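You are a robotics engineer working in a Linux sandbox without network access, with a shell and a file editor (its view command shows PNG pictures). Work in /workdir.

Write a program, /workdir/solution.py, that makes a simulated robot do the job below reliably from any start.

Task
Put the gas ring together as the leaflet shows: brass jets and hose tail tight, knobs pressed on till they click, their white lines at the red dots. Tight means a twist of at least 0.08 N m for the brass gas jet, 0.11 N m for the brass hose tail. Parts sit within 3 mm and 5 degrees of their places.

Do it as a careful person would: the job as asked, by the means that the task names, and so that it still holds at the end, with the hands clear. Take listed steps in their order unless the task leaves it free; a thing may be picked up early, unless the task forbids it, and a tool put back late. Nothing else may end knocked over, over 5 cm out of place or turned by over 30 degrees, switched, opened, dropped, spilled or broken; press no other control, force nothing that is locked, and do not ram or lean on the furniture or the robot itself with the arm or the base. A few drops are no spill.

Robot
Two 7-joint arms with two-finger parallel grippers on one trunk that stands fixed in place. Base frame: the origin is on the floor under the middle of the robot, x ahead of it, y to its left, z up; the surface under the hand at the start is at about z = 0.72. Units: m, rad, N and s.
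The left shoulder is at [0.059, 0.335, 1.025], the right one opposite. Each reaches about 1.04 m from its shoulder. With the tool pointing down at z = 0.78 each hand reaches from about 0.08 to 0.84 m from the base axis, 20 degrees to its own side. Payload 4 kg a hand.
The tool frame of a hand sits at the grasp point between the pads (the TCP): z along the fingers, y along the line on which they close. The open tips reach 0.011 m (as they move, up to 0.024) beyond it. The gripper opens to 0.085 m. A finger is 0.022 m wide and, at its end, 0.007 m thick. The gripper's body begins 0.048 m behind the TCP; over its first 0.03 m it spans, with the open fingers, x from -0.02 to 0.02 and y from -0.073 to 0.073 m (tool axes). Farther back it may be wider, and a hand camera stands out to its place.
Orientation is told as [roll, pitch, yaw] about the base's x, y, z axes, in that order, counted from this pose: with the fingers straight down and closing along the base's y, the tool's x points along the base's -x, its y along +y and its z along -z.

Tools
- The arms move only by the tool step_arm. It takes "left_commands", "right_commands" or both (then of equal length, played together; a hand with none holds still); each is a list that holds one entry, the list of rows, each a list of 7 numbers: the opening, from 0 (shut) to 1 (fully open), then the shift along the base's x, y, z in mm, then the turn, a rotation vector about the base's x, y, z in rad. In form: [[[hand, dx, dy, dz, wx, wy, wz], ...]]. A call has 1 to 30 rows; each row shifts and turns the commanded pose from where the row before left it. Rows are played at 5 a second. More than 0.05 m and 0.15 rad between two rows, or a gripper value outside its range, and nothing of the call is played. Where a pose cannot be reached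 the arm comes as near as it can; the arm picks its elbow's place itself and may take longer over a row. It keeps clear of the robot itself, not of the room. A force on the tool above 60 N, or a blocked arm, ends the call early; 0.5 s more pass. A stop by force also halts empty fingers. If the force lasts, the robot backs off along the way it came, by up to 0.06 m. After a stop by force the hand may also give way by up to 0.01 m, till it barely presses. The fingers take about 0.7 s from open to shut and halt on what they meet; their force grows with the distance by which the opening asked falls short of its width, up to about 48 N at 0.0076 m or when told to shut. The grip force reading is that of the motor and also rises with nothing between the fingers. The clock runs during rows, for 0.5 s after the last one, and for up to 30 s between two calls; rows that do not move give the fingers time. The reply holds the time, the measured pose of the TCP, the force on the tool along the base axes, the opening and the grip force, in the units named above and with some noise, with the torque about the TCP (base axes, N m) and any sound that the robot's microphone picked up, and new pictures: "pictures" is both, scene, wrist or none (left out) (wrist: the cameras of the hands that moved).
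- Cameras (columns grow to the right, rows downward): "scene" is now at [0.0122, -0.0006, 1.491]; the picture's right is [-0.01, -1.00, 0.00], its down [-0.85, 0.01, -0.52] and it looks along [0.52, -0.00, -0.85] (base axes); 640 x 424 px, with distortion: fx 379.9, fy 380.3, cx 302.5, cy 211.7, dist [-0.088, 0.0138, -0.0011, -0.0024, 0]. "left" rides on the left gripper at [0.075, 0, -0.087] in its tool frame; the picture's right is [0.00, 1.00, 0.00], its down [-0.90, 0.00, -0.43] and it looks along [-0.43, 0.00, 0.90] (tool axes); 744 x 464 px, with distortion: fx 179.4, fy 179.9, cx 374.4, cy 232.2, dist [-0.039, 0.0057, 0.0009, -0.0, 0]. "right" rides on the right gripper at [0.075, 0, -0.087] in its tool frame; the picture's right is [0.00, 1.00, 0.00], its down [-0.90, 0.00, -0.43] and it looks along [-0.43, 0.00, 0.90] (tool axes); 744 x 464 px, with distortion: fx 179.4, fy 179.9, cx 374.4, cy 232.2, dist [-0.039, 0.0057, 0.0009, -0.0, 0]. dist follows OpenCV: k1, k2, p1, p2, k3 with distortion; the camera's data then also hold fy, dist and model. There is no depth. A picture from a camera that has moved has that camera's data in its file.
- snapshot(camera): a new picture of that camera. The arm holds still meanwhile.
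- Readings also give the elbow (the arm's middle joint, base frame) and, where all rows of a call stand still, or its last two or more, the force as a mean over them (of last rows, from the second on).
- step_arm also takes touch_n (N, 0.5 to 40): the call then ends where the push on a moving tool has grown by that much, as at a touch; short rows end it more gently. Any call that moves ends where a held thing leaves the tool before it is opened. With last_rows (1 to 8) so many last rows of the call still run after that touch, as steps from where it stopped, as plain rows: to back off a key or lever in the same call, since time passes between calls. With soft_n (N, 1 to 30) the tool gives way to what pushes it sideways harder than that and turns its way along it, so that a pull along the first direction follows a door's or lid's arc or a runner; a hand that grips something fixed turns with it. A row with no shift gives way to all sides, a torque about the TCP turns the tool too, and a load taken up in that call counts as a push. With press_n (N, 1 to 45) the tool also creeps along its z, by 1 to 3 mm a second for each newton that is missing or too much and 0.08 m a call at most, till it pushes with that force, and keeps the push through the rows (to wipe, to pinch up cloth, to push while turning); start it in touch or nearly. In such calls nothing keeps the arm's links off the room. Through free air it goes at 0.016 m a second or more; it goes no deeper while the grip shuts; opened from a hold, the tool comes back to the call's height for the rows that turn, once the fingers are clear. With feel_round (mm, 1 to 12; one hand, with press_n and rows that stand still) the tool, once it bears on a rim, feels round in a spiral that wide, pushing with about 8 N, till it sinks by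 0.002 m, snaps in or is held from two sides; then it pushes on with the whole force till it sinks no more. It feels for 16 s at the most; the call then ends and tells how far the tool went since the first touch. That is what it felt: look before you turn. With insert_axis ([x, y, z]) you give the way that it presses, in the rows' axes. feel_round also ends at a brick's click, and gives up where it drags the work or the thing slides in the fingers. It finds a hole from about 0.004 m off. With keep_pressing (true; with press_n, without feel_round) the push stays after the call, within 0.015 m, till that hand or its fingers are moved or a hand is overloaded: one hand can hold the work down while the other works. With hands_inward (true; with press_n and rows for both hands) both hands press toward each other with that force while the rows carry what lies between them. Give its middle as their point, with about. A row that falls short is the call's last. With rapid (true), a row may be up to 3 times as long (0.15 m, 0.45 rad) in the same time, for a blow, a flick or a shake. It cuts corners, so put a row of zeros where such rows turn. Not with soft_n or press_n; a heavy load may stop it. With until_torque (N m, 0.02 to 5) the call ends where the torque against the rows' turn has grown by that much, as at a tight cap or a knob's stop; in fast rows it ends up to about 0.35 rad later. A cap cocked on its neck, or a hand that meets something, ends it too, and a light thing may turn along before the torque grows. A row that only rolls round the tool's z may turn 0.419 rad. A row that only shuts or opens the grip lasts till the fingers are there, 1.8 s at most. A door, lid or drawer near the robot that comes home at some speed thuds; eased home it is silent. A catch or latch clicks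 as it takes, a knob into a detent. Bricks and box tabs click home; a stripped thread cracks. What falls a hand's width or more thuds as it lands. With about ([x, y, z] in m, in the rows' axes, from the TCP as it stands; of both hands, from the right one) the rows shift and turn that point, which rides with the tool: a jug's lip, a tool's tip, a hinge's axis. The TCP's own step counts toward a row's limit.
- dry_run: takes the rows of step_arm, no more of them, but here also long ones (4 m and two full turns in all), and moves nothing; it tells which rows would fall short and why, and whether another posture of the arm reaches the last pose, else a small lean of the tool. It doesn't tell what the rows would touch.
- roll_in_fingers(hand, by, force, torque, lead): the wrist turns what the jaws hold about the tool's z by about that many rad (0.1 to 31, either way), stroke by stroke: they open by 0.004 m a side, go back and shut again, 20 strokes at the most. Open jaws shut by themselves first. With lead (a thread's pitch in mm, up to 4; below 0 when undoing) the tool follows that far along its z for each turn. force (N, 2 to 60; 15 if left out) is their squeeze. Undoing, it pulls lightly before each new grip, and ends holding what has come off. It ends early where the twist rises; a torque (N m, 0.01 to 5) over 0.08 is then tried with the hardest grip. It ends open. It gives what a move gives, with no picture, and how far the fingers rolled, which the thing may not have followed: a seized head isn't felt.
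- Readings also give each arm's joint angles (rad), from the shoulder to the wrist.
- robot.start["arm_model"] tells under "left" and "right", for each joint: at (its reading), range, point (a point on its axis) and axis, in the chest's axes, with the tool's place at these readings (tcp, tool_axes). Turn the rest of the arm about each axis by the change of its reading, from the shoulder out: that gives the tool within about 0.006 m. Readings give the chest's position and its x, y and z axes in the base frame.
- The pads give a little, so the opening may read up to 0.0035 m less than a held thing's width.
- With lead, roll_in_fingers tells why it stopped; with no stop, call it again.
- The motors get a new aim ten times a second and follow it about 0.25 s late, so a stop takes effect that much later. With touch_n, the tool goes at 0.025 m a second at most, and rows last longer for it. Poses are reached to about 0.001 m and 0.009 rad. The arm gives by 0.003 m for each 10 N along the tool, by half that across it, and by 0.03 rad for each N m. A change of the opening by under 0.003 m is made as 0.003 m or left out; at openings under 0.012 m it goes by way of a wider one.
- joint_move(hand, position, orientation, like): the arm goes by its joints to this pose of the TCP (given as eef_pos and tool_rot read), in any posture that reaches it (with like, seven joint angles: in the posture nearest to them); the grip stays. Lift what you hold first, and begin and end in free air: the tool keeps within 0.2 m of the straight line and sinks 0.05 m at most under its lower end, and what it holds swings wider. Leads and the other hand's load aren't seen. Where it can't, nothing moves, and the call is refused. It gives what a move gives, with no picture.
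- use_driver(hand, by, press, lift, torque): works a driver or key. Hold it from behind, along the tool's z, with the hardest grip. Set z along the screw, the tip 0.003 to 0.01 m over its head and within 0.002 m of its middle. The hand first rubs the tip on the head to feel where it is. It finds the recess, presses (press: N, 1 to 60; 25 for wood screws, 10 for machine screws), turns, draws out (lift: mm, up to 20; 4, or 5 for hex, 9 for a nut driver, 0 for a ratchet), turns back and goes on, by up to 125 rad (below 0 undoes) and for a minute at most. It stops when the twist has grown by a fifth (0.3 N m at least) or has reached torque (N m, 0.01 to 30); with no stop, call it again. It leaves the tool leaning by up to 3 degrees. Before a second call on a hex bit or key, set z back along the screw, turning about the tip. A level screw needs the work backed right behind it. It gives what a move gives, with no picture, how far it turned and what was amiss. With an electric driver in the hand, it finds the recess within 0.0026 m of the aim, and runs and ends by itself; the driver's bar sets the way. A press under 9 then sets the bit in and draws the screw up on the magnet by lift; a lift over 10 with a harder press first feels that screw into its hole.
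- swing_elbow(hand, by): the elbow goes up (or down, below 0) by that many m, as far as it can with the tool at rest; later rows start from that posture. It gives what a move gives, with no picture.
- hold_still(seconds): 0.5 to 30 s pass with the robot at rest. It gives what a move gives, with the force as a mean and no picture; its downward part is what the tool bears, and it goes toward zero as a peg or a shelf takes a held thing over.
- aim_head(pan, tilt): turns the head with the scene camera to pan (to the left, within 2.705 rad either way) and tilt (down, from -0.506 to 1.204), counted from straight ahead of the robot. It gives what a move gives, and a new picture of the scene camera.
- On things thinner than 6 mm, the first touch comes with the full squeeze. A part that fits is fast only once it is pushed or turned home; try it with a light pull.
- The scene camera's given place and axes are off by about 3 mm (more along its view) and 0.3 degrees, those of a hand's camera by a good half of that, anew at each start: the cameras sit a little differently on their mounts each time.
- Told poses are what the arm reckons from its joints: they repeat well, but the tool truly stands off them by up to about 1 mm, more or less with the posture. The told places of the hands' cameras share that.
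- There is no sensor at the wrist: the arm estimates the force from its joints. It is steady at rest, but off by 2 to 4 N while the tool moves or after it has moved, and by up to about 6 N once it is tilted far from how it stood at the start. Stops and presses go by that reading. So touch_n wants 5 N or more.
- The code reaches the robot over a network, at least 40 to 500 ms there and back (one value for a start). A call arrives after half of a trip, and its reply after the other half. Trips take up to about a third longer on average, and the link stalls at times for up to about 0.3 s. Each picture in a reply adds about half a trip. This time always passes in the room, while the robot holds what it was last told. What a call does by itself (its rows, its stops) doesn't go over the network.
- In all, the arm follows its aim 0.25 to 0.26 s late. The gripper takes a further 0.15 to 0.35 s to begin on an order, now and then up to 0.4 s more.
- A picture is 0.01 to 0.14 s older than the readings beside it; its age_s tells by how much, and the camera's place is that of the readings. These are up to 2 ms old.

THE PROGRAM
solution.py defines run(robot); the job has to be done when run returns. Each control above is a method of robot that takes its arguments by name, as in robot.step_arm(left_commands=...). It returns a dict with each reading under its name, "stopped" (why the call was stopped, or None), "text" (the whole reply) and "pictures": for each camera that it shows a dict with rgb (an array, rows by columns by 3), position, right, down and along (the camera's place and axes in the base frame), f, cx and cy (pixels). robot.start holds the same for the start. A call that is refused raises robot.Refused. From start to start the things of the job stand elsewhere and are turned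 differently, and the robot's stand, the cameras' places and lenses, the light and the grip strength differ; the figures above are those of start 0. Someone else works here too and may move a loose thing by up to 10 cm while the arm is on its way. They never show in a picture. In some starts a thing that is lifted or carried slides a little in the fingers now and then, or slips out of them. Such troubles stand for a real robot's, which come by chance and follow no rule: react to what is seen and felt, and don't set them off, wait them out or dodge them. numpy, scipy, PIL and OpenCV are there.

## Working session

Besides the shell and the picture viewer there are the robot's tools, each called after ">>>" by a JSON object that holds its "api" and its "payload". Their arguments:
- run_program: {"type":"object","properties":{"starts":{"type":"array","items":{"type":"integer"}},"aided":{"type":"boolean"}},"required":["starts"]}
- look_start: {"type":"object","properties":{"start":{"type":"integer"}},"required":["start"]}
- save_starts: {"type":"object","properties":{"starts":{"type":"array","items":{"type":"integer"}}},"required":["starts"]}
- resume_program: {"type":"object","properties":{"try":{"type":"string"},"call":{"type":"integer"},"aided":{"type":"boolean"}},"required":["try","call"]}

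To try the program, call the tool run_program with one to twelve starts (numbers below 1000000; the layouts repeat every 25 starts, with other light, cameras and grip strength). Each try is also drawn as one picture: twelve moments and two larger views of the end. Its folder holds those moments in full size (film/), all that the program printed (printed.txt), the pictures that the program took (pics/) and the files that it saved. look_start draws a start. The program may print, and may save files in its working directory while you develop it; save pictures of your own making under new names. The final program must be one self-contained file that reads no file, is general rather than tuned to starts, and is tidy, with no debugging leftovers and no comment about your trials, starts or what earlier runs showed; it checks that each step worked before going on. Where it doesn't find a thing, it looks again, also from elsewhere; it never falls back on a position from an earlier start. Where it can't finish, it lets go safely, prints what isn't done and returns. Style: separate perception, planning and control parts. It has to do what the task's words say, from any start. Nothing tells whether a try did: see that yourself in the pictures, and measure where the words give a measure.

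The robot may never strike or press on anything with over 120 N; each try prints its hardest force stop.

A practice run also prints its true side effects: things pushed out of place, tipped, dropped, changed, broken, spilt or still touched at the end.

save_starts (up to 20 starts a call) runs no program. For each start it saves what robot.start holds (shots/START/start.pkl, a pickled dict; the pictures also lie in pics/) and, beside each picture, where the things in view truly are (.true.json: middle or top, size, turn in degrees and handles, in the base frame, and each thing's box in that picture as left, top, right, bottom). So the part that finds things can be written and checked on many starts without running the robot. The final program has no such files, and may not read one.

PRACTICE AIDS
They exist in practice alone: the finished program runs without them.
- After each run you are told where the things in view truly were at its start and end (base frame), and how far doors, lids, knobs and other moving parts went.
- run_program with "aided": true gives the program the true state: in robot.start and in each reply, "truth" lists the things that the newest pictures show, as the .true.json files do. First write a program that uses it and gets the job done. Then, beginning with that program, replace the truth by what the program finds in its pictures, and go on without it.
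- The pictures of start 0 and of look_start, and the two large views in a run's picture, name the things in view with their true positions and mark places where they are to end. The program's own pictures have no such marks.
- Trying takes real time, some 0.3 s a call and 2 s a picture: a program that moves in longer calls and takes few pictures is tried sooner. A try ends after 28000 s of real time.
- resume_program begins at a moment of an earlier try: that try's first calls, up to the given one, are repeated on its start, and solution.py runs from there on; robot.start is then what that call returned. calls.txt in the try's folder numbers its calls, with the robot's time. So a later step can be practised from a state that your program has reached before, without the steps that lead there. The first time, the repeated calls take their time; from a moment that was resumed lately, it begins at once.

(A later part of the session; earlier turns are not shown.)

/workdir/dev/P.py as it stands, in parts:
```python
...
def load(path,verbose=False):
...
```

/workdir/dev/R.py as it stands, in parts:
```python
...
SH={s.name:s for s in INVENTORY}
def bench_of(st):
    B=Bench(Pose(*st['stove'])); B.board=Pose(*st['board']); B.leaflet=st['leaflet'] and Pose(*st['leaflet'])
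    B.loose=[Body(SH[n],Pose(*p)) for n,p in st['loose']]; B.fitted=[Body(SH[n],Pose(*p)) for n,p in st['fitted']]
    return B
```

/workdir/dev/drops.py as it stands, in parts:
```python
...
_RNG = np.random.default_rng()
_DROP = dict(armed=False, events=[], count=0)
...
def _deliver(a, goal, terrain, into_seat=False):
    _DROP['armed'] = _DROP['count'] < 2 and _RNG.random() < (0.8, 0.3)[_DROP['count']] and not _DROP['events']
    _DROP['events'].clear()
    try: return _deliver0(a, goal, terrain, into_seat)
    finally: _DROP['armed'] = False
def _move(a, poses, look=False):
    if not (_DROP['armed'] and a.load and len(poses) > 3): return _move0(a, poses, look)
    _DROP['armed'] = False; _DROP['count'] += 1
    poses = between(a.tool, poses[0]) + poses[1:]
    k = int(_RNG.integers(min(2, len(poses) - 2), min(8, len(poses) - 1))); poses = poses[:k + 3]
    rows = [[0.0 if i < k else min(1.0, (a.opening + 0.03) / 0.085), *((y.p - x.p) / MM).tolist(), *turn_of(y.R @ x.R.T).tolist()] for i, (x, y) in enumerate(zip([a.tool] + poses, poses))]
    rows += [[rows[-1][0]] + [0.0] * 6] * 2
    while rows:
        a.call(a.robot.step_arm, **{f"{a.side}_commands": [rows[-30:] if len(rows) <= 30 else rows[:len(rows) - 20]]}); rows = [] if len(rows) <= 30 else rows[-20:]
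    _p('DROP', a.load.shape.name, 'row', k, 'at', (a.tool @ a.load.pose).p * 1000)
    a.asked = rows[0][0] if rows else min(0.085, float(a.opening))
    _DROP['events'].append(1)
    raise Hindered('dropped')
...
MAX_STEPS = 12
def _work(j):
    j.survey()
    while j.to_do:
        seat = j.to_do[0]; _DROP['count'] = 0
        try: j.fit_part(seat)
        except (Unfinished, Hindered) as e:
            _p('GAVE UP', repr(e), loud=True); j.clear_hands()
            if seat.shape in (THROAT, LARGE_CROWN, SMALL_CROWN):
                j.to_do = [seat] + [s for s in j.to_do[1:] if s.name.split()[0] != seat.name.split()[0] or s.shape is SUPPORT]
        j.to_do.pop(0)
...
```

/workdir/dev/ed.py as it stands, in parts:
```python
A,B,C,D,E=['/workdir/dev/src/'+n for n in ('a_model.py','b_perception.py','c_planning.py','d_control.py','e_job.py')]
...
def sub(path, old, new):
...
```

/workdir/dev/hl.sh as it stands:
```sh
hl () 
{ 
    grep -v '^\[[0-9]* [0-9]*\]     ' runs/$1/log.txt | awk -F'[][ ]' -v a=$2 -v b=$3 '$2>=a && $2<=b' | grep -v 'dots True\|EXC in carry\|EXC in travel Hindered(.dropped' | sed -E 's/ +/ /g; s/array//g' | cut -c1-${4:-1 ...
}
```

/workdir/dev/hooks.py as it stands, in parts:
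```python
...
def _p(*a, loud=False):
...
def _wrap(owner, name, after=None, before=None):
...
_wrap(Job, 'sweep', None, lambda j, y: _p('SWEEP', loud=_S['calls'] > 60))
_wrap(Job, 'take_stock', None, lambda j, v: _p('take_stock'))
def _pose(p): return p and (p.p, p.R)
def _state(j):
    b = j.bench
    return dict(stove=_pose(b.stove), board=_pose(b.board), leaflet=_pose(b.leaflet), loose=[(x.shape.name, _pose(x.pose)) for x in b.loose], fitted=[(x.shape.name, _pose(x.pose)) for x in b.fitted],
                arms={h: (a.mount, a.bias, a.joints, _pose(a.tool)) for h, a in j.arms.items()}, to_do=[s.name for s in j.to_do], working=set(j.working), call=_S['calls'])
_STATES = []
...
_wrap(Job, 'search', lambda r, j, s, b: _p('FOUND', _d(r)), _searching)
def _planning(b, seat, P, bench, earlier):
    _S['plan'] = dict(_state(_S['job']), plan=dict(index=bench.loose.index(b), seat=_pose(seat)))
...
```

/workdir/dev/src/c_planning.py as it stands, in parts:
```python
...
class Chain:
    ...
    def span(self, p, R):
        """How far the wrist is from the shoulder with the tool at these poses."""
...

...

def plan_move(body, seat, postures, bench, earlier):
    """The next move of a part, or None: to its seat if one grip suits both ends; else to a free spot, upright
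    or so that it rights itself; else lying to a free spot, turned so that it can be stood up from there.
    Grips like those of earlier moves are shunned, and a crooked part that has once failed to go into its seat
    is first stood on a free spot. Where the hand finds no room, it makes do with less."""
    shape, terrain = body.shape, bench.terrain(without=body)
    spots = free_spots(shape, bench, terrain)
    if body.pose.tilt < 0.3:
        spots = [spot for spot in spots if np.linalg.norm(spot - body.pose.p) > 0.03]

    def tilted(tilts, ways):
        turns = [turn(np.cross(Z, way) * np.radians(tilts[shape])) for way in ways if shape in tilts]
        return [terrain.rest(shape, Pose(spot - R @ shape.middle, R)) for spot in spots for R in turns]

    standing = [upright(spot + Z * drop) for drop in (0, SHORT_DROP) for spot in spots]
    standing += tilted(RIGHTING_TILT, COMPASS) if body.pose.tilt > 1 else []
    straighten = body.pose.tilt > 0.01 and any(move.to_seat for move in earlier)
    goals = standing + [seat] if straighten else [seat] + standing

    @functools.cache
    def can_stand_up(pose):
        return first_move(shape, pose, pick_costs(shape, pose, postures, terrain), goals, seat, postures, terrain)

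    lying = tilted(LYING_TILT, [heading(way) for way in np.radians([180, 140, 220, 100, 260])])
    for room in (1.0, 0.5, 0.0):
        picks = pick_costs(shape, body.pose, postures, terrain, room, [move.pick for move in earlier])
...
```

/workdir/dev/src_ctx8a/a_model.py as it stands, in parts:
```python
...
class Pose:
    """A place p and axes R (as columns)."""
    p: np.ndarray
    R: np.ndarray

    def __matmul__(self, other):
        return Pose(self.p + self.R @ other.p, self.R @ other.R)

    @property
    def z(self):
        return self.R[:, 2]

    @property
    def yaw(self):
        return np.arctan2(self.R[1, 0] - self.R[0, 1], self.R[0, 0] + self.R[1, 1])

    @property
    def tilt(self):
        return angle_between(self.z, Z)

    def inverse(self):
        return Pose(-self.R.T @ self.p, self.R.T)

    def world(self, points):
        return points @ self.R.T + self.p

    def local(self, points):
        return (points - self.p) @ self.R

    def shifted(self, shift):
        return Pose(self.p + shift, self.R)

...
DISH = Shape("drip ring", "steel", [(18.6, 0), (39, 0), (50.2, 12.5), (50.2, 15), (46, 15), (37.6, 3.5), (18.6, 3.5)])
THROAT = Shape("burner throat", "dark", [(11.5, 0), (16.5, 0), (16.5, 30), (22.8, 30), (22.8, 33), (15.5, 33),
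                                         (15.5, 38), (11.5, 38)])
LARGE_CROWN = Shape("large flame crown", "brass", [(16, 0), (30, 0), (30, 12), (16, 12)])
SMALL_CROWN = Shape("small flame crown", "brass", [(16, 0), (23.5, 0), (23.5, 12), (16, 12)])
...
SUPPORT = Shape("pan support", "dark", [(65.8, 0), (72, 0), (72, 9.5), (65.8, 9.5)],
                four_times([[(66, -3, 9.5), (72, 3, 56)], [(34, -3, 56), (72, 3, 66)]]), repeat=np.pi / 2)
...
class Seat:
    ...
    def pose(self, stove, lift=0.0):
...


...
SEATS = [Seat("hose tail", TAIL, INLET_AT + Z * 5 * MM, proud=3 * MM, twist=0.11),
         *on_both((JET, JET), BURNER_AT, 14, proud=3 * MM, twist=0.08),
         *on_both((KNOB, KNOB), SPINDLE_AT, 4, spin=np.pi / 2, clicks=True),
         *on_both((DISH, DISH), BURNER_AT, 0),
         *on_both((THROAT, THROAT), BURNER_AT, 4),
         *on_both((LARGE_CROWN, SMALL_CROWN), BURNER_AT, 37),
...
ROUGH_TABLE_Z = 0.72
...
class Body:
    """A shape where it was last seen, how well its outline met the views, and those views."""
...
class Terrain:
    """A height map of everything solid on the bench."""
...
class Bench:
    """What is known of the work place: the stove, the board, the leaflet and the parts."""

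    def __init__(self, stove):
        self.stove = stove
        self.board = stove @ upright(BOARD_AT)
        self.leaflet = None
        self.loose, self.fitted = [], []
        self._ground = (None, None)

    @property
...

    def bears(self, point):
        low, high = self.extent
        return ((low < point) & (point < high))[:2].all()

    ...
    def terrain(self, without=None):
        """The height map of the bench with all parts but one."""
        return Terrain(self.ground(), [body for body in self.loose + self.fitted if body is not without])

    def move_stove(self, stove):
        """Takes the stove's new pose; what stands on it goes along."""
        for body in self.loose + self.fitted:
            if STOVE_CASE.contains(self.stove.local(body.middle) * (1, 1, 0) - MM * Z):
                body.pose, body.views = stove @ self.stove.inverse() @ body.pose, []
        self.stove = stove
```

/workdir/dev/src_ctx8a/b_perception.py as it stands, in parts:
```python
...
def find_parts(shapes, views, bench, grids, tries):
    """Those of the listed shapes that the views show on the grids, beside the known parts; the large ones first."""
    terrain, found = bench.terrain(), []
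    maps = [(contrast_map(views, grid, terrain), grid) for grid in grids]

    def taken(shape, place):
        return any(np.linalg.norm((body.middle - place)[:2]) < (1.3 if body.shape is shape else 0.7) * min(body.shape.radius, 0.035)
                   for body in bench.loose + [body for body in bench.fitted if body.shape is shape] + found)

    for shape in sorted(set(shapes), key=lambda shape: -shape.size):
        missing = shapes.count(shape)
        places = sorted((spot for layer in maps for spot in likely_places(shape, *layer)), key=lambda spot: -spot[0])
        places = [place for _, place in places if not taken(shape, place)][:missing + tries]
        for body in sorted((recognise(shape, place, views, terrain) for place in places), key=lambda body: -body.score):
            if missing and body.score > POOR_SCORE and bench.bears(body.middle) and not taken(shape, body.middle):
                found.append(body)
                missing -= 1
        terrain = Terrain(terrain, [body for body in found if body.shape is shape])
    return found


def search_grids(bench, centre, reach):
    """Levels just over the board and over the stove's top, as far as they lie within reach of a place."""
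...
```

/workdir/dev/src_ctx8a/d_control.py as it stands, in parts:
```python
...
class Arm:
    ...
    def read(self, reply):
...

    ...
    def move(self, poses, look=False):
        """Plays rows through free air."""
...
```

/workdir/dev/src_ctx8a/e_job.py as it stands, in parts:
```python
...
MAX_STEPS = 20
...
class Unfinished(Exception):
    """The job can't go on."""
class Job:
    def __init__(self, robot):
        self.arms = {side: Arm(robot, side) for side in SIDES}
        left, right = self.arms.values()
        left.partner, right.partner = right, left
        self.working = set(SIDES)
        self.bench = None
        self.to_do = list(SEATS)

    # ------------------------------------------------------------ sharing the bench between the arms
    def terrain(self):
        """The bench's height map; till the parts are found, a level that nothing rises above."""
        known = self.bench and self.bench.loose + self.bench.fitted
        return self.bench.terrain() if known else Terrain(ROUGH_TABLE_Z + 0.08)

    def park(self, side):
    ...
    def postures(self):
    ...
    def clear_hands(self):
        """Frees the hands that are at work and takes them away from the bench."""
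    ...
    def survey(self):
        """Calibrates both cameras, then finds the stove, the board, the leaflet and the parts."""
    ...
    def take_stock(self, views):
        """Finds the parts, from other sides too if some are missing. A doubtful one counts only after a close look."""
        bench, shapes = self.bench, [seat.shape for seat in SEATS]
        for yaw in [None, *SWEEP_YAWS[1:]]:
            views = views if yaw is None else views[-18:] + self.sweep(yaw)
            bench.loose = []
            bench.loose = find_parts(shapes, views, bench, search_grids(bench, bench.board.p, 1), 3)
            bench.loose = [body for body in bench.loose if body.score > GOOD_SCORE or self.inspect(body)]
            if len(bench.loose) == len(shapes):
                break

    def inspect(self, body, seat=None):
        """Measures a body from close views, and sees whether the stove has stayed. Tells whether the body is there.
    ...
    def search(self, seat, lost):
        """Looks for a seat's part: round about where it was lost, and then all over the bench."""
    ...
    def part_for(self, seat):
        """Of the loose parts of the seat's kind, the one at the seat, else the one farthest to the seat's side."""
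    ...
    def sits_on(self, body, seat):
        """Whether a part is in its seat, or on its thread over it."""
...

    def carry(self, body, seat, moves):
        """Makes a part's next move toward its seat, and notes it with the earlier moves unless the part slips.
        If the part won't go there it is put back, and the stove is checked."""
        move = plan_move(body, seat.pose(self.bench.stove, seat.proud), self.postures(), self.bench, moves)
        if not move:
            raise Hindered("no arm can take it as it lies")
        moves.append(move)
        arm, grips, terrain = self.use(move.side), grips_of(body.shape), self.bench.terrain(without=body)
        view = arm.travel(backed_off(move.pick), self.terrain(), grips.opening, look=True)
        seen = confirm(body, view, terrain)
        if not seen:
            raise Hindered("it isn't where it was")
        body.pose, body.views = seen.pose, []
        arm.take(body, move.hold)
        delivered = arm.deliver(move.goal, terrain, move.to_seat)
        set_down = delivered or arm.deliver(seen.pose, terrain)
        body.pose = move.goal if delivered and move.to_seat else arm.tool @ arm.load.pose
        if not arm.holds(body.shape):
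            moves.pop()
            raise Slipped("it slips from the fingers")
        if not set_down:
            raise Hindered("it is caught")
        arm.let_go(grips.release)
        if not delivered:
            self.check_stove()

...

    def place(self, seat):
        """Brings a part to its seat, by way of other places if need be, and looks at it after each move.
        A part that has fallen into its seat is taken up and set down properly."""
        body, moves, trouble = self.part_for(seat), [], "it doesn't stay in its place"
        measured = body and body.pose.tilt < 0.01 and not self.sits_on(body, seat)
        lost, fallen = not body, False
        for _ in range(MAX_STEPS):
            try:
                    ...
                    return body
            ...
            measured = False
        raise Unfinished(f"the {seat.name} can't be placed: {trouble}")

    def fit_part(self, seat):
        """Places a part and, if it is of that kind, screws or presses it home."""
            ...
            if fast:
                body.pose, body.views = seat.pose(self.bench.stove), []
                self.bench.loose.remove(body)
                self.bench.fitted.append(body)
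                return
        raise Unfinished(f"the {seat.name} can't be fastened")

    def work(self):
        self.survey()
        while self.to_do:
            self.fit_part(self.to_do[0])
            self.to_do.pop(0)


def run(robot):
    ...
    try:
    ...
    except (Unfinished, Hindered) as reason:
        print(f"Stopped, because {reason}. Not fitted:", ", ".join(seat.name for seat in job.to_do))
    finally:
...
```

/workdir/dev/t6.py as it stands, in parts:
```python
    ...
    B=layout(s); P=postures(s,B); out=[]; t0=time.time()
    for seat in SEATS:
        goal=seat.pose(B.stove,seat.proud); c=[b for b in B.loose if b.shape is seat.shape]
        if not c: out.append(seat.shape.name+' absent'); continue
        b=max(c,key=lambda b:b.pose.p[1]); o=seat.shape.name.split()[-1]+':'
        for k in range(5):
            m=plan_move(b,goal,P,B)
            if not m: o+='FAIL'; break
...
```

```bash
cd /workdir; python - <<'E'
exec(open('/workdir/dev/ed.py').read())
sub(A,'''    """What is known of the work place: the stove, the board, the leaflet and the parts."""
''','''    """What is known of the work place: the stove, the board, the leaflet, the loose parts and the fitted seats."""
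''')
sub(A,'''    def bears(self, point):
''','''    @property
    def parts(self):
        return self.loose + [Body(seat.shape, seat.pose(self.stove)) for seat in self.fitted]

    @property
    def exposed(self):
        """The seats whose parts lie unfastened and uncovered: on each burner the uppermost, and the pan support."""
        laid = [seat for seat in SEATS if seat in self.fitted and not (seat.twist or seat.clicks)]
        return list({(seat.at[1], seat.shape is SUPPORT): seat for seat in laid}.values())

    def lies_on_exposed(self, body):
        return any(np.linalg.norm((body.middle - seat.pose(self.stove).p)[:2]) < seat.shape.radius + body.shape.radius
                   for seat in self.exposed)

    def bears(self, point):
''')
sub(A,"[body for body in self.loose + self.fitted if body is not without]","[body for body in self.parts if body is not without]")
sub(A,"        for body in self.loose + self.fitted:\n","        for body in self.loose:\n")
sub(B,'''    terrain, found = bench.terrain(), []
''','''    terrain, known, found = bench.terrain(), bench.parts, []
''')
sub(B,'''        return any(np.linalg.norm((body.middle - place)[:2]) < (1.3 if body.shape is shape else 0.7) * min(body.shape.radius, 0.035)
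                   for body in bench.loose + [body for body in bench.fitted if body.shape is shape] + found)
''','''        others = bench.loose + found + [body for body in known if body.shape is shape]
        reaches = [(1.3 if body.shape is shape else 0.7) * min(body.shape.radius, 0.035) for body in others]
        return any(np.linalg.norm((body.middle - place)[:2]) < reach for body, reach in zip(others, reaches))
''')
span(C,'def plan_move(body, seat, postures, bench, earlier):','    shape, terrain = body.shape','''def plan_move(body, seat, postures, bench, earlier, aside):
    """The next move of a part, or None: to its seat if one grip suits both ends; else to a free spot, upright
    or so that it rights itself; else lying to a free spot, turned so that it can be stood up from there.

    A free spot comes first for a part that is to be set aside, or that is crooked and has once failed to go into
    its seat. Grips like those of earlier moves are shunned. Where the hand finds no room, it makes do with less."""
''')
sub(C,"goals = standing + [seat] if straighten else [seat] + standing","goals = standing + [seat] if aside or straighten else [seat] + standing")
sub(E,'''        self.bench = None
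        self.to_do = list(SEATS)
''','''        self.bench = None
''')
sub(E,'''        known = self.bench and self.bench.loose + self.bench.fitted
        return self.bench.terrain() if known else Terrain(ROUGH_TABLE_Z + 0.08)
''','''        return self.bench.terrain() if self.bench and self.bench.parts else Terrain(ROUGH_TABLE_Z + 0.08)
''')
sub(E,"search_grids(bench, bench.board.p, 1), 3)","search_grids(bench, bench.board.p, 1), 8)")
sub(E,"def carry(self, body, seat, moves):","def carry(self, body, seat, moves, aside):")
sub(E,"self.postures(), self.bench, moves)","self.postures(), self.bench, moves, aside)")
span(E,'    def place(self, seat):','        raise Unfinished(f"the {seat.name} can\'t be placed','''    def recheck(self):
        """Sees that the parts that lie exposed on the burners still sit in their seats, and seats them again if not."""
        for seat in self.bench.exposed:
            self.bench.fitted.remove(seat)
            self.bench.loose.append(Body(seat.shape, seat.pose(self.bench.stove)))
            self.fit_part(seat)

    def place(self, seat):
        """Brings a part to its seat, by way of other places if need be, and looks at it after each move.

        A part that has fallen into its seat is taken up and set down properly. After a fall or a failed seating
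        the part is first taken off the burners, and what it may have knocked out of place there is put right."""
        body, moves, trouble = self.part_for(seat), [], "it doesn't stay in its place"
        measured = body and body.pose.tilt < 0.01 and not self.sits_on(body, seat)
        lost, fallen, mishap = not body, False, False
        for _ in range(MAX_STEPS):
            try:
                if lost or not (measured or self.inspect(body, seat)):
                    body = self.search(seat, body)
                if self.sits_on(body, seat) and not fallen:
                    return body
                if mishap and not self.bench.lies_on_exposed(body):
                    self.recheck()
                    mishap = False
                self.carry(body, seat, moves, aside=mishap)
                lost, fallen, mishap = False, False, mishap or moves[-1].to_seat
            except Hindered as hindrance:
                slipped = isinstance(hindrance, Slipped)
                trouble, lost, fallen, mishap = hindrance, True, fallen or slipped, mishap or slipped
                self.clear_hands()
            measured = False
''')
sub(E,'''                body.pose, body.views = seat.pose(self.bench.stove), []
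                self.bench.loose.remove(body)
                self.bench.fitted.append(body)
''','''                self.bench.loose.remove(body)
                self.bench.fitted.append(seat)
''')
sub(E,'''        while self.to_do:
            self.fit_part(self.to_do[0])
            self.to_do.pop(0)
''','''        for seat in SEATS:
            self.fit_part(seat)

    def undone(self):
        return [seat.name for seat in SEATS if not self.bench or seat not in self.bench.fitted]
''')
sub(E,'''", ".join(seat.name for seat in job.to_do))''','''", ".join(job.undone()))''')
sub(H,"fitted=[(x.shape.name, _pose(x.pose)) for x in b.fitted]","fitted=[(x.shape.name, _pose(x.pose(b.stove))) for x in b.fitted]")
sub(H,"to_do=[s.name for s in j.to_do]","to_do=j.undone()")
sub(H,"def _planning(b, seat, P, bench, earlier):","def _planning(b, seat, P, bench, earlier, aside):")
sub(H,"_wrap(Job, 'take_stock'","_wrap(Job, 'recheck', lambda r, j: _p('recheck done'), lambda j: _p('RECHECK', [s.name for s in j.bench.exposed]))\n_wrap(Job, 'take_stock'")
sub('/workdir/dev/R.py',"B.fitted=[Body(SH[n],Pose(*p)) for n,p in st['fitted']]","B.fitted=[min((s for s in SEATS if s.shape is SH[n]),key=lambda s:np.linalg.norm(s.pose(B.stove).p-p[0])) for n,p in st['fitted']]")
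E
cat dev/ed.py; sed -i 's/P,B,\[\])/P,B,[],False)/' dev/t23.py dev/t32.py; grep -n "def plan_move" -A 12 dev/src/c_planning.py; grep -n "def place" -A 30 dev/src/e_job.py | tail -8
```

```text
A,B,C,D,E=['/workdir/dev/src/'+n for n in ('a_model.py','b_perception.py','c_planning.py','d_control.py','e_job.py')]
H='/workdir/dev/hooks.py'
def sub(path, old, new):
    s=open(path).read(); assert s.count(old)==1,(path,old[:60],s.count(old)); open(path,'w').write(s.replace(old,new))
def span(path, first, after, new):
    s=open(path).read(); assert s.count(first)==1,(path,first,s.count(first)); a=s.index(first); b=s.index(after,a+1) if after else len(s); open(path,'w').write(s[:a]+new+s[b:])
341:def plan_move(body, seat, postures, bench, earlier, aside):
342-    """The next move of a part, or None: to its seat if one grip suits both ends; else to a free spot, upright
343-    or so that it rights itself; else lying to a free spot, turned so that it can be stood up from there.
344-
345-    A free spot comes first for a part that is to be set aside, or that is crooked and has once failed to go into
346-    its seat. Grips like those of earlier moves are shunned. Where the hand finds no room, it makes do with less."""
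347-    shape, terrain = body.shape, bench.terrain(without=body)
348-    spots = free_spots(shape, bench, terrain)
349-    if body.pose.tilt < 0.3:
350-        spots = [spot for spot in spots if np.linalg.norm(spot - body.pose.p) > 0.03]
351-
352-    def tilted(tilts, ways):
353-        turns = [turn(np.cross(Z, way) * np.radians(tilts[shape])) for way in ways if shape in tilts]
311-            measured = False
312-        raise Unfinished(f"the {seat.name} can't be placed: {trouble}")
313-
314-    def fit_part(self, seat):
315-        """Places a part and, if it is of that kind, screws or presses it home."""
316-        fasten = self.tighten if seat.twist else self.press_home if seat.clicks else None
317-        for _ in range(MAX_FASTENING_TRIES):
318-            body, fast = self.place(seat), not fasten
```

```bash
cd /workdir; source dev/hl.sh; hl 018_start114 150 200 150 | grep -v 'deliver False\|sits_on\|dots\|measure_stove' | head -30; hl 018_start114 560 640 140 | grep 'DROP\|FOUND\|====\|deliver True\|STOP' | head -20
```

```text
[153 362] deliver True off [ 0. -0.2 0.1] o 0.0188
[157 367] inspect True [77, 78] gas jet [716.8 90.5 797.9] tilt 0 yaw -14 score 0.66 TRUE err [-0.2 0.5 -0.1] tilt 0 yaw 24.0 z [0.789, 0.807]
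[159 371] ===== right gas jet
[163 378] inspect True [81, 82, 83, 84] gas jet [487.9 -46.9 729.1] tilt 90 yaw 2 score 0.58 TRUE err [-0.1 0.1 0.1] tilt 90 yaw -89.0 z [0.718, 0.741
[163 378] plan gas jet ('left', 14, 57, (([617.2, -5.8, 775.2]), 20))
[164 381] confirm view 85 gas jet [487.9 -46.8 729. ] tilt 90 yaw 1 score 0.58 TRUE err [-0.1 0.2 0. ] tilt 90 yaw -89.0 z [0.718, 0.741] moved [ 0.1 
[168 388] HEARD thud, thud, thud
[168 388] DROP gas jet row 3 at [519.3 -46.2 805.2]
[169 389] HEARD thud, thud, thud, thud
[170 390] HEARD thud
[171 393] SEARCH right gas jet [511.4 -41.9 804.7]
[175 400] find_parts 3 of 3
[175 400] gas jet [ 612.1 -190.4 778.8] tilt 62 yaw -14 score 0.47 TRUE err [-104.9 -280.4 -19.2] 
[175 400] gas jet [ 632.1 -192.7 778.7] tilt 48 yaw 0 score 0.41 TRUE err [ -84.9 -282.7 -19.3] ti
[175 400] gas jet [582.2 108.7 774.9] tilt 58 yaw -9 score 0.40 TRUE err [-134.8 18.7 -23.1] tilt
[179 411] inspect False [90, 91, 92, 93] gas jet [ 612.1 -190.4 778.8] tilt 62 yaw -14 score 0.26 TRUE err [-104.9 -280.4 -19.2] tilt 0 yaw 24.0 z [0.
[183 419] inspect False [94, 95, 96, 97] gas jet [ 632.1 -192.7 778.7] tilt 48 yaw 0 score 0.27 TRUE err [ -84.9 -282.7 -19.3] tilt 0 yaw 24.0 z [0.78
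[188 430] inspect False [98, 99, 100, 101] gas jet [582.2 108.7 774.9] tilt 58 yaw -9 score 0.23 TRUE err [-134.8 18.7 -23.1] tilt 0 yaw 24.0 z [0.789
[188 430] SWEEP
[561 1288] FOUND burner throat [744.7 119.2 801.8] tilt 26 yaw 2 score 0.55 TRUE err [-0.3 0.2 -0.2] tilt 25 yaw -7.0 z [0.771, 0.833]
[569 1306] deliver True off [ 0.3 -0.3 4. ] o 0.0452
[586 1340] deliver True off [0.4 0.3 0.7] o 0.0456
[599 1368] deliver True off [ 0.3 -0. 3.4] o 0.0448
[615 1400] deliver True off [0.2 0.2 0. ] o 0.0456
[628 1428] deliver True off [0.6 0.4 3.5] o 0.0456
```

```bash
cd /workdir; python - <<'E'
s=open('dev/drops.py').read()
s=s[:s.index('def _work(j):')]
open('dev/drops.py','w').write(s+'''_SEATS = list(SEATS)
def _work(j):
    j.survey(); skip = set()
    for seat in _SEATS:
        if seat in skip: continue
        _DROP['count'] = 0
        try: j.fit_part(seat)
        except (Unfinished, Hindered) as e:
            _p('GAVE UP', repr(e), loud=True); j.clear_hands()
            if seat.shape in (DISH, THROAT, LARGE_CROWN, SMALL_CROWN):
                skip |= {s for s in SEATS if s.name.split()[0] == seat.name.split()[0] and s.shape is not SUPPORT}
Job.work = _work
''')
s=open('dev/drops.py').read()
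s=s.replace("k = int(_RNG.integers(min(2, len(poses) - 2), min(8, len(poses) - 1)))","k = int(max(1, len(poses) - _RNG.integers(1, 6)))")
s=s.replace("_DROP['count'] < 2 and _RNG.random() < (0.8, 0.3)[_DROP['count']]","_DROP['count'] < 1 and into_seat and a.load.shape is not DISH")
s=s.replace("_SEATS = list(SEATS)","_SEATS = SEATS[5:]")
open('dev/drops2.py','w').write(s)
E
cat dev/drops2.py | head -24; dev/build.sh dev/hooks.py dev/drops2.py; python -c "import solution"; rm -f log.txt; python dev/t23.py 3 | tail -1; python -m pyflakes dev/src/e_job.py 2>&1 | head -3
```

```text
# ======================= practice: let parts go on the way, to exercise the recovery =======================
_RNG = np.random.default_rng()
_DROP = dict(armed=False, events=[], count=0)
_deliver0, _move0 = Arm.deliver, Arm.move
def _deliver(a, goal, terrain, into_seat=False):
    _DROP['armed'] = _DROP['count'] < 1 and into_seat and a.load.shape is not DISH and not _DROP['events']
    _DROP['events'].clear()
    try: return _deliver0(a, goal, terrain, into_seat)
    finally: _DROP['armed'] = False
def _move(a, poses, look=False):
    if not (_DROP['armed'] and a.load and len(poses) > 3): return _move0(a, poses, look)
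    _DROP['armed'] = False; _DROP['count'] += 1
    poses = between(a.tool, poses[0]) + poses[1:]
    k = int(max(1, len(poses) - _RNG.integers(1, 6))); poses = poses[:k + 3]
    rows = [[0.0 if i < k else min(1.0, (a.opening + 0.03) / 0.085), *((y.p - x.p) / MM).tolist(), *turn_of(y.R @ x.R.T).tolist()] for i, (x, y) in enumerate(zip([a.tool] + poses, poses))]
    rows += [[rows[-1][0]] + [0.0] * 6] * 2
    while rows:
        a.call(a.robot.step_arm, **{f"{a.side}_commands": [rows[-30:] if len(rows) <= 30 else rows[:len(rows) - 20]]}); rows = [] if len(rows) <= 30 else rows[-20:]
    _p('DROP', a.load.shape.name, 'row', k, 'at', (a.tool @ a.load.pose).p * 1000)
    a.asked = rows[0][0] if rows else min(0.085, float(a.opening))
    _DROP['events'].append(1)
    raise Hindered('dropped')
1998 solution.py
3 knob [-75.  49.  15.] tilt 4 0 score 0.53 picks [9149, 9433, 9754] ('right', True, 4, 0, 0, array([616.,  -8., 777.])) 1s
python3.13: No module named pyflakes
```

>>> {"api": "run_program", "payload": {"starts": [124,135,136,139,140,143], "aided": true}}

```text
start 124: the program ran to its end; ended at 1052 s after 421 calls; force stops 0; side effects: none; picture: runs/019_start124/film.png
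truly, at the start (base frame, m): burner drip ring middle [0.551, 0.367, 0.737], turned -105.0 degrees; burner throat middle [0.845, 0.156, 0.739], turned -148.0 degrees; large flame crown middle [0.675, -0.297, 0.736], turned -90.0 degrees; large burner cap middle [0.551, 0.236, 0.737], turned 26.0 degrees; round pan support middle [0.752, 0.321, 0.763], turned 135.0 degrees; burner drip ring middle [0.568, -0.432, 0.737], turned -90.0 degrees; burner throat middle [0.76, -0.292, 0.749], turned -90.0 degrees; small flame crown middle [0.675, 0.183, 0.736], turned -90.0 degrees; small burner cap middle [0.522, -0.285, 0.737], turned 87.0 degrees; round pan support middle [0.723, -0.419, 0.763], turned -90.0 degrees; brass gas jet middle [0.534, -0.012, 0.739], turned 69.0 degrees; gas ring knob middle [0.501, 0.107, 0.737], turned -159.0 degrees; brass gas jet middle [0.529, -0.163, 0.739], turned -125.0 degrees; gas ring knob middle [0.531, -0.217, 0.74], turned -152.0 degrees; brass hose tail middle [0.563, -0.075, 0.739], turned -178.0 degrees; table gas ring middle [0.693, -0.057, 0.761], turned -90.0 degrees
truly, at the end (base frame, m): burner drip ring middle [0.718, 0.041, 0.779], turned 59.0 degrees; burner throat middle [0.718, 0.04, 0.795], turned 124.0 degrees; large flame crown middle [0.718, 0.039, 0.815], turned 0.0 degrees; large burner cap middle [0.717, 0.039, 0.822], turned -133.0 degrees; round pan support middle [0.717, 0.04, 0.805], turned 90.0 degrees; burner drip ring middle [0.717, -0.153, 0.779], turned -89.0 degrees; burner throat middle [0.717, -0.154, 0.795], turned -74.0 degrees; small flame crown middle [0.717, -0.153, 0.815], turned 31.0 degrees; small burner cap middle [0.717, -0.153, 0.828], turned -4.0 degrees; round pan support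 middle [0.717, -0.155, 0.805], turned 0.0 degrees; brass gas jet middle [0.534, -0.012, 0.739], turned 69.0 degrees; gas ring knob middle [0.501, 0.107, 0.737], turned -160.0 degrees; brass gas jet middle [0.529, -0.163, 0.739], turned -125.0 degrees; gas ring knob middle [0.531, -0.217, 0.74], turned -152.0 degrees; brass hose tail middle [0.563, -0.078, 0.739], turned -138.0 degrees
The gas ring is put together.
[421 1052] end; cpu 161 rss 574

start 135: the program ran to its end; ended at 1331 s after 470 calls; force stops 0; side effects: none; picture: runs/019_start135/film.png
truly, at the start (base frame, m): burner drip ring middle [0.558, 0.462, 0.737], turned 46.0 degrees; burner throat middle [0.85, 0.276, 0.739], turned -142.0 degrees; large flame crown middle [0.675, -0.147, 0.736], turned -90.0 degrees; large burner cap middle [0.535, 0.32, 0.737], turned 33.0 degrees; round pan support middle [0.794, 0.464, 0.763], turned -5.0 degrees; burner drip ring middle [0.542, -0.313, 0.737], turned 175.0 degrees; burner throat middle [0.823, -0.138, 0.739], turned 173.0 degrees; small flame crown middle [0.667, 0.526, 0.736], turned -176.0 degrees; small burner cap middle [0.549, -0.142, 0.737], turned -104.0 degrees; round pan support middle [0.723, -0.269, 0.763], turned -90.0 degrees; brass gas jet middle [0.535, 0.136, 0.739], turned 32.0 degrees; gas ring knob middle [0.54, 0.233, 0.74], turned -115.0 degrees; brass gas jet middle [0.521, 0.053, 0.739], turned -31.0 degrees; gas ring knob middle [0.539, -0.021, 0.74], turned 124.0 degrees; brass hose tail middle [0.543, 0.093, 0.748], turned -90.0 degrees; table gas ring middle [0.693, 0.093, 0.761], turned -90.0 degrees
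truly, at the end (base frame, m): 
[203 644] GAVE UP Unfinished("the left burner throat can't be placed: no arm can take it as it lies")
[215 669] SWEEP
[357 1039] GAVE UP Unfinished("the right burner throat can't be placed: no arm can take it as it lies")
[420 1195] SWEEP
The gas ring is put together.
[470 1331] end; cpu 417 rss 518

start 136: the program ran to its end; ended at 1353 s after 493 calls; force stops 0; side effects: none; picture: runs/019_start136/film.png
truly, at the start (base frame, m): burner drip ring middle [0.543, 0.397, 0.737], turned -167.0 degrees; burner throat middle [0.76, 0.278, 0.749], turned -90.0 degrees; large flame crown middle [0.675, -0.197, 0.736], turned -90.0 degrees; large burner cap middle [0.538, 0.296, 0.737], turned -89.0 degrees; round pan support middle [0.723, 0.405, 0.763], turned -90.0 degrees; burner drip ring middle [0.527, -0.321, 0.737], turned -103.0 degrees; burner throat middle [0.819, -0.192, 0.739], turned 56.0 degrees; small flame crown middle [0.675, 0.283, 0.736], turned -90.0 degrees; small burner cap middle [0.59, -0.201, 0.737], turned 15.0 degrees; round pan support middle [0.723, -0.319, 0.763], turned -90.0 degrees; brass gas jet middle [0.557, 0.083, 0.739], turned 8.0 degrees; gas ring knob middle [0.54, 0.183, 0.74], turned -115.0 degrees; brass gas jet middle [0.518, -0.079, 0.739], turned 65.0 degrees; gas ring knob middle [0.524, -0.186, 0.74], turned -98.0 degrees; brass hose tail middle [0.549, -0.029, 0.739], turned 49.0 degrees; table gas ring middle [0.693, 0.043, 0.761], turned -90.0 degrees
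truly, at the end (base frame, m): burner drip ring middle [0.717, 0.141, 0.779], turned 116.0 degrees; burner throat middle [0.718, 0.139, 0.795], turned -17.0 degrees; large flame crown middle [0.718, 0.14, 0.815], turned 82.0 degrees; large burner cap middle [0.718, 0.139, 0.822], turned -99.0 degrees; round pan support middle [0.718, 0.141, 0.805], turned 180.0 degrees; burner drip ring middle [0.716, -0.054, 0.779], turned -119.0 degrees; burner throat middle [0.717, -0.054, 0.795], turned 48.0 degrees; small flame crown middle [0.717, -0.054, 0.815], turned -27.0 degrees; small burner cap middle [0.717, -0.054, 0.822], turned 36.0 degrees; round pan support middle [0.717, -0.054, 0.805], turned 180.0 degrees; brass gas jet middle [0.557, 0.083, 0.739], turned 8.0 degrees; gas ring knob middle [0.54, 0.183, 0.74], turned -115.0 degrees; brass gas jet middle [0.518, -0.079, 0.739], turned 65.0 degrees; gas ring knob middle [0.524, -0.186, 0.74], turned -98.0 degrees; brass hose tail middle [0.547, -0.028, 0.739], turned 89.0 degrees
[314 861] SWEEP
The gas ring is put together.
[493 1353] end; cpu 181 rss 562

start 139: the program ran to its end; ended at 1178 s after 452 calls; force stops 0; side effects: none; picture: runs/019_start139/film.png
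truly, at the start (base frame, m): burner drip ring middle [0.547, 0.385, 0.737], turned 61.0 degrees; burner throat middle [0.794, 0.233, 0.749], turned 13.0 degrees; large flame crown middle [0.675, -0.247, 0.736], turned -90.0 degrees; large burner cap middle [0.575, 0.255, 0.737], turned -90.0 degrees; round pan support middle [0.777, 0.397, 0.761], turned -149.0 degrees; burner drip ring middle [0.537, -0.374, 0.737], turned 92.0 degrees; burner throat middle [0.76, -0.242, 0.749], turned -90.0 degrees; small flame crown middle [0.675, 0.233, 0.736], turned -90.0 degrees; small burner cap middle [0.537, -0.199, 0.737], turned -90.0 degrees; round pan support middle [0.723, -0.369, 0.763], turned -90.0 degrees; brass gas jet middle [0.518, 0.049, 0.739], turned 67.0 degrees; gas ring knob middle [0.532, 0.163, 0.74], turned 81.0 degrees; brass gas jet middle [0.488, -0.047, 0.729], turned -89.0 degrees; gas ring knob middle [0.499, -0.097, 0.736], turned -165.0 degrees; brass hose tail middle [0.55, 0.003, 0.739], turned 95.0 degrees; table gas ring middle [0.693, -0.007, 0.761], turned -90.0 degrees
truly, at the end (base frame, m): burner drip ring middle [0.718, 0.089, 0.779], turned -106.0 degrees; burner throat middle [0.718, 0.09, 0.795], turned -60.0 degrees; large flame crown middle [0.718, 0.089, 0.815], turned -123.0 degrees; large burner cap middle [0.718, 0.088, 0.822], turned 78.0 degrees; round pan support middle [0.718, 0.09, 0.805], turned 0.0 degrees; burner drip ring middle [0.718, -0.104, 0.779], turned 93.0 degrees; burner throat middle [0.718, -0.104, 0.795], turned -60.0 degrees; small flame crown middle [0.718, -0.104, 0.815], turned -16.0 degrees; small burner cap middle [0.718, -0.104, 0.822], turned -65.0 degrees; round pan support middle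 [0.717, -0.104, 0.805], turned 0.0 degrees; brass gas jet middle [0.518, 0.049, 0.739], turned 67.0 degrees; gas ring knob middle [0.532, 0.163, 0.74], turned 81.0 degrees; brass gas jet middle [0.488, -0.047, 0.729], turned -89.0 degrees; gas ring knob middle [0.499, -0.097, 0.736], turned -165.0 degrees; brass hose tail middle [0.548, 0.003, 0.739], turned 127.0 degrees
The gas ring is put together.
[452 1178] end; cpu 177 rss 570

start 140: the program ran to its end; ended at 1335 s after 464 calls; force stops 0; side effects: none; picture: runs/019_start140/film.png
truly, at the start (base frame, m): burner drip ring middle [0.56, 0.449, 0.737], turned 111.0 degrees; burner throat middle [0.833, 0.103, 0.739], turned -178.0 degrees; large flame crown middle [0.695, -0.192, 0.736], turned -92.0 degrees; large burner cap middle [0.602, 0.282, 0.737], turned -50.0 degrees; round pan support middle [0.788, 0.483, 0.759], turned 114.0 degrees; burner drip ring middle [0.517, -0.405, 0.735], turned 165.0 degrees; burner throat middle [0.77, -0.21, 0.749], turned -179.0 degrees; small flame crown middle [0.692, 0.287, 0.736], turned 11.0 degrees; small burner cap middle [0.533, -0.222, 0.737], turned -145.0 degrees; round pan support middle [0.709, -0.409, 0.762], turned 0.0 degrees; brass gas jet middle [0.543, 0.103, 0.739], turned -90.0 degrees; gas ring knob middle [0.561, 0.201, 0.74], turned -180.0 degrees; brass gas jet middle [0.519, -0.076, 0.739], turned 83.0 degrees; gas ring knob middle [0.503, -0.153, 0.737], turned 131.0 degrees; brass hose tail middle [0.487, 0.022, 0.729], turned 176.0 degrees; table gas ring middle [0.693, 0.043, 0.761], turned -90.0 degrees
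truly, at the end (base frame, m): 
[202 675] GAVE UP Unfinished("the left burner throat can't be placed: no arm can take it as it lies")
[227 734] SWEEP
The gas ring is put together.
[464 1335] end; cpu 317 rss 536

start 143: the program ran to its end; ended at 2400 s after 939 calls; force stops 0; side effects: parrilla grate right on the floor; picture: runs/019_start143/film.png
truly, at the start (base frame, m): burner drip ring middle [0.538, 0.534, 0.737], turned 93.0 degrees; burner throat middle [0.773, 0.447, 0.749], turned 145.0 degrees; large flame crown middle [0.675, -0.097, 0.736], turned -90.0 degrees; large burner cap middle [0.562, 0.381, 0.737], turned 70.0 degrees; round pan support middle [0.745, 0.583, 0.761], turned -1.0 degrees; burner drip ring middle [0.521, -0.242, 0.737], turned -17.0 degrees; burner throat middle [0.835, -0.1, 0.739], turned -36.0 degrees; small flame crown middle [0.675, 0.383, 0.736], turned -90.0 degrees; small burner cap middle [0.512, -0.1, 0.737], turned -93.0 degrees; round pan support middle [0.723, -0.219, 0.763], turned -90.0 degrees; brass gas jet middle [0.552, 0.196, 0.739], turned -105.0 degrees; gas ring knob middle [0.5, 0.239, 0.736], turned -93.0 degrees; brass gas jet middle [0.543, 0.083, 0.739], turned -90.0 degrees; gas ring knob middle [0.512, -0.031, 0.74], turned -109.0 degrees; brass hose tail middle [0.543, 0.143, 0.748], turned -90.0 degrees; table gas ring middle [0.693, 0.143, 0.761], turned -90.0 degrees
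truly, at the end (base frame, m): burner drip ring middle [0.717, 0.24, 0.779], turned -86.0 degrees; burner throat middle [0.717, 0.24, 0.795], turned -73.0 degrees; large flame crown middle [0.717, 0.239, 0.815], turned -72.0 degrees; large burner cap middle [0.717, 0.239, 0.822], turned 67.0 degrees; round pan support middle [0.717, 0.24, 0.805], turned -180.0 degrees; burner drip ring middle [0.717, 0.047, 0.779], turned 13.0 degrees; burner throat middle [0.718, 0.045, 0.795], turned -71.0 degrees; small flame crown middle [0.718, 0.045, 0.815], turned 47.0 degrees; small burner cap middle [0.717, 0.046, 0.822], turned -113.0 degrees; round pan support middle [0.479, 0.146, 0.033], turned -146.0 degrees; brass gas jet middle [0.552, 0.196, 0.739], turned -105.0 degrees; gas ring knob middle [0.5, 0.239, 0.736], turned -93.0 degrees; brass gas jet middle [0.543, 0.083, 0.739], turned -90.0 degrees; gas ring knob middle [0.514, -0.031, 0.74], turned -112.0 degrees; brass hose tail middle [0.543, 0.143, 0.748], turned -90.0 degrees; gas ring board middle [0.655, 0.143, 0.725], turned -90.0 degrees
[340 825] SWEEP
[396 965] SWEEP
[459 1126] SWEEP
[518 1271] SWEEP
[572 1411] SWEEP
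[628 1554] SWEEP
[706 1763] dots False [[array([0.4, 0.4])], [None]]
[759 1879] GAVE UP Unfinished("the right small burner cap can't be placed: it isn't where it was")
[778 1927] SWEEP
[797 1979] SWEEP
[876 2200] SWEEP
[896 2256] SWEEP
[916 2319] SWEEP
[936 2380] GAVE UP Unfinished("the right pan support can't be found")
The gas ring is put together.
[939 2400] end; cpu 350 rss 596
```

```bash
cd /workdir; source dev/hl.sh; grep -n '=====' runs/019_start124/log.txt | cut -d: -f2 | tr '\n' ' '; f() { hl $1 $2 $3 ${4:-150} | grep -v 'deliver False\|dots\|measure_stove'; }; echo; f 019_start124 255 330 160 | head -50
```

```text
[35 96] ===== left drip ring [49 160] ===== right drip ring [63 193] ===== left burner throat [80 236] ===== left drip ring [82 246] ===== right drip ring [101 293] ===== right burner throat [132 364] ===== left burner throat [134 369] ===== right drip ring [151 404] ===== left large flame crown [167 443] ===== left burner throat [169 448] ===== right burner throat [186 489] ===== right small flame crown [203 534] ===== left large flame crown [205 539] ===== right burner throat [222 573] ===== left large burner cap [253 642] ===== left large flame crown [255 647] ===== right small flame crown [273 692] ===== right small burner cap [290 736] ===== left large burner cap [294 746] ===== right small flame crown [312 782] ===== left pan support [343 860] ===== left large burner cap [345 866] ===== right small burner cap [364 907] ===== right pan support [394 990] ===== left large burner cap [396 996] ===== right small burner cap [401 1008] ===== left pan support 
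[255 647] inspect True [123, 124] large flame crown [719.2 39.1 815. ] tilt 0 yaw -0 score 0.56 TRUE err [0.2 0.1 0. ] tilt 0 yaw 0.0 z [0.809, 0.821]
[255 647] sits_on left large flame crown True [ 2. -0.7 0. ]
[255 647] ===== right small flame crown
[255 647] sits_on right small flame crown True [0. 0. 0.]
[255 647] sits_on right small flame crown True [0. 0. 0.]
[258 657] inspect True [125, 126] small flame crown [ 717.3 -153.5 815. ] tilt 0 yaw -0 score 0.55 TRUE err [ 0.3 -0.5 0. ] tilt 180 yaw 31.0 z [0.809, 0.821]
[258 657] sits_on right small flame crown True [0.3 0.7 0. ]
[258 657] recheck done
[258 657] plan large burner cap ('left', 10, 10, 'seat')
[260 665] confirm view 127 large burner cap [631. -56.5 779.5] tilt 0 yaw 136 score 0.54 TRUE err [0. 0.5 0.5] tilt 0 yaw -149.0 z [0.772, 0.787] moved [-0.2 0.
[269 685] STOP stopped in row 2 (left hand): it sank and bears again, or is held from two sides; the commanded pose is now th
[269 685] deliver True off [ 0.3 -1.3 -0.1] o 0.0571
[271 688] sits_on left large burner cap True [0. 0. 0.]
[273 692] inspect True [128, 129] large burner cap [717. 38.7 822.5] tilt 0 yaw 148 score 0.53 TRUE err [-0. -0.3 0.5] tilt 0 yaw -133.0 z [0.815, 0.83]
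[273 692] sits_on left large burner cap True [-0.3 -1.1 0. ]
[273 692] ===== right small burner cap
[273 692] plan small burner cap ('right', 0, 0, 'seat')
[275 699] confirm view 130 small burner cap [ 521.9 -285.2 737.5] tilt 0 yaw 2 score 0.55 TRUE err [-0.1 -0.2 0.5] tilt 0 yaw 87.0 z [0.73, 0.745] moved [-0.4 0
[279 708] DROP small burner cap row 6 at [ 689.3 -172.1 841. ]
[282 714] SEARCH right small burner cap [ 689.3 -172.1 848.5]
[286 723] find_parts 2 of 3
[286 723] small burner cap [ 593.1 -170.8 779.4] tilt 180 yaw 0 score 0.60 TRUE err [ 1.1 -0.8 0.4
[286 723] small burner cap [ 753.4 -167.2 795.8] tilt 49 yaw 3 score 0.35 TRUE err [161.4 2.8 16
[290 736] inspect True [135, 136, 137, 138] small burner cap [ 592.6 -170.8 775.7] tilt 1 yaw 0 score 0.57 TRUE err [ 0.6 -0.8 -3.3] tilt 180 yaw -5.0 z [0.772,
[290 736] FOUND small burner cap [ 592.6 -170.8 775.7] tilt 1 yaw 0 score 0.57 TRUE err [ 0.6 -0.8 -3.3] tilt 180 yaw -5.0 z [0.772, 0.787]
[290 736] RECHECK ['left large burner cap', 'right small flame crown']
[290 736] ===== left large burner cap
[290 736] sits_on left large burner cap True [0. 0. 0.]
[290 736] sits_on left large burner cap True [0. 0. 0.]
[294 746] inspect True [139, 140, 141, 142] large burner cap [717.2 38.8 822.5] tilt 0 yaw 2 score 0.39 TRUE err [ 0.2 -0.2 0.5] tilt 0 yaw -133.0 z [0.815, 0.8
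[294 746] sits_on left large burner cap True [-0.1 -0.9 0. ]
[294 746] ===== right small flame crown
[294 746] sits_on right small flame crown True [0. 0. 0.]
[294 746] sits_on right small flame crown True [0. 0. 0.]
[296 751] inspect True [143, 144] small flame crown [ 717.3 -153.6 815. ] tilt 0 yaw 1 score 0.53 TRUE err [ 0.3 -0.6 0. ] tilt 180 yaw 31.0 z [0.809, 0.821]
[296 751] sits_on right small flame crown True [0.3 0.7 0. ]
[296 751] recheck done
[296 751] plan small burner cap ('right', 1, 0, 'seat')
[297 755] confirm view 145 small burner cap [ 592.2 -170.9 775.7] tilt 1 yaw -1 score 0.55 TRUE err [ 0.2 -0.9 -3.3] tilt 180 yaw -5.0 z [0.772, 0.787] moved [-
[306 771] deliver True off [-0.1 0.4 2.4] o 0.0449
[308 773] sits_on right small burner cap True [0. 0. 0.]
[312 782] inspect True [146, 147, 148, 149] small burner cap [ 716.3 -153.7 822.5] tilt 0 yaw 1 score 0.46 TRUE err [-0.7 -0.7 -5.5] tilt 180 yaw -4.0 z [0.821,
[312 782] sits_on right small burner cap True [-0.7 0.6 0. ]
[312 782] ===== left pan support
[312 782] plan pan support ('left', 0, 0, 'seat')
[314 788] confirm view 150 pan support [752.1 321. 763. ] tilt 0 yaw -1 score 0.62 TRUE err [ 0.1 -0. 0. ] tilt 0 yaw 135.0 z [0.73, 0.796] spinerr -1 moved [-0
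[318 797] DROP pan support row 8 at [717. 40.1 829.1]
[321 802] SEARCH left pan support [716.9 40.1 862.1]
[325 810] find_parts 1 of 3
[325 810] pan support [721.1 50.5 808.6] tilt 3 yaw 48 score 0.60 TRUE err [ 0.1 -0.5 -0.4] tilt 3 
```

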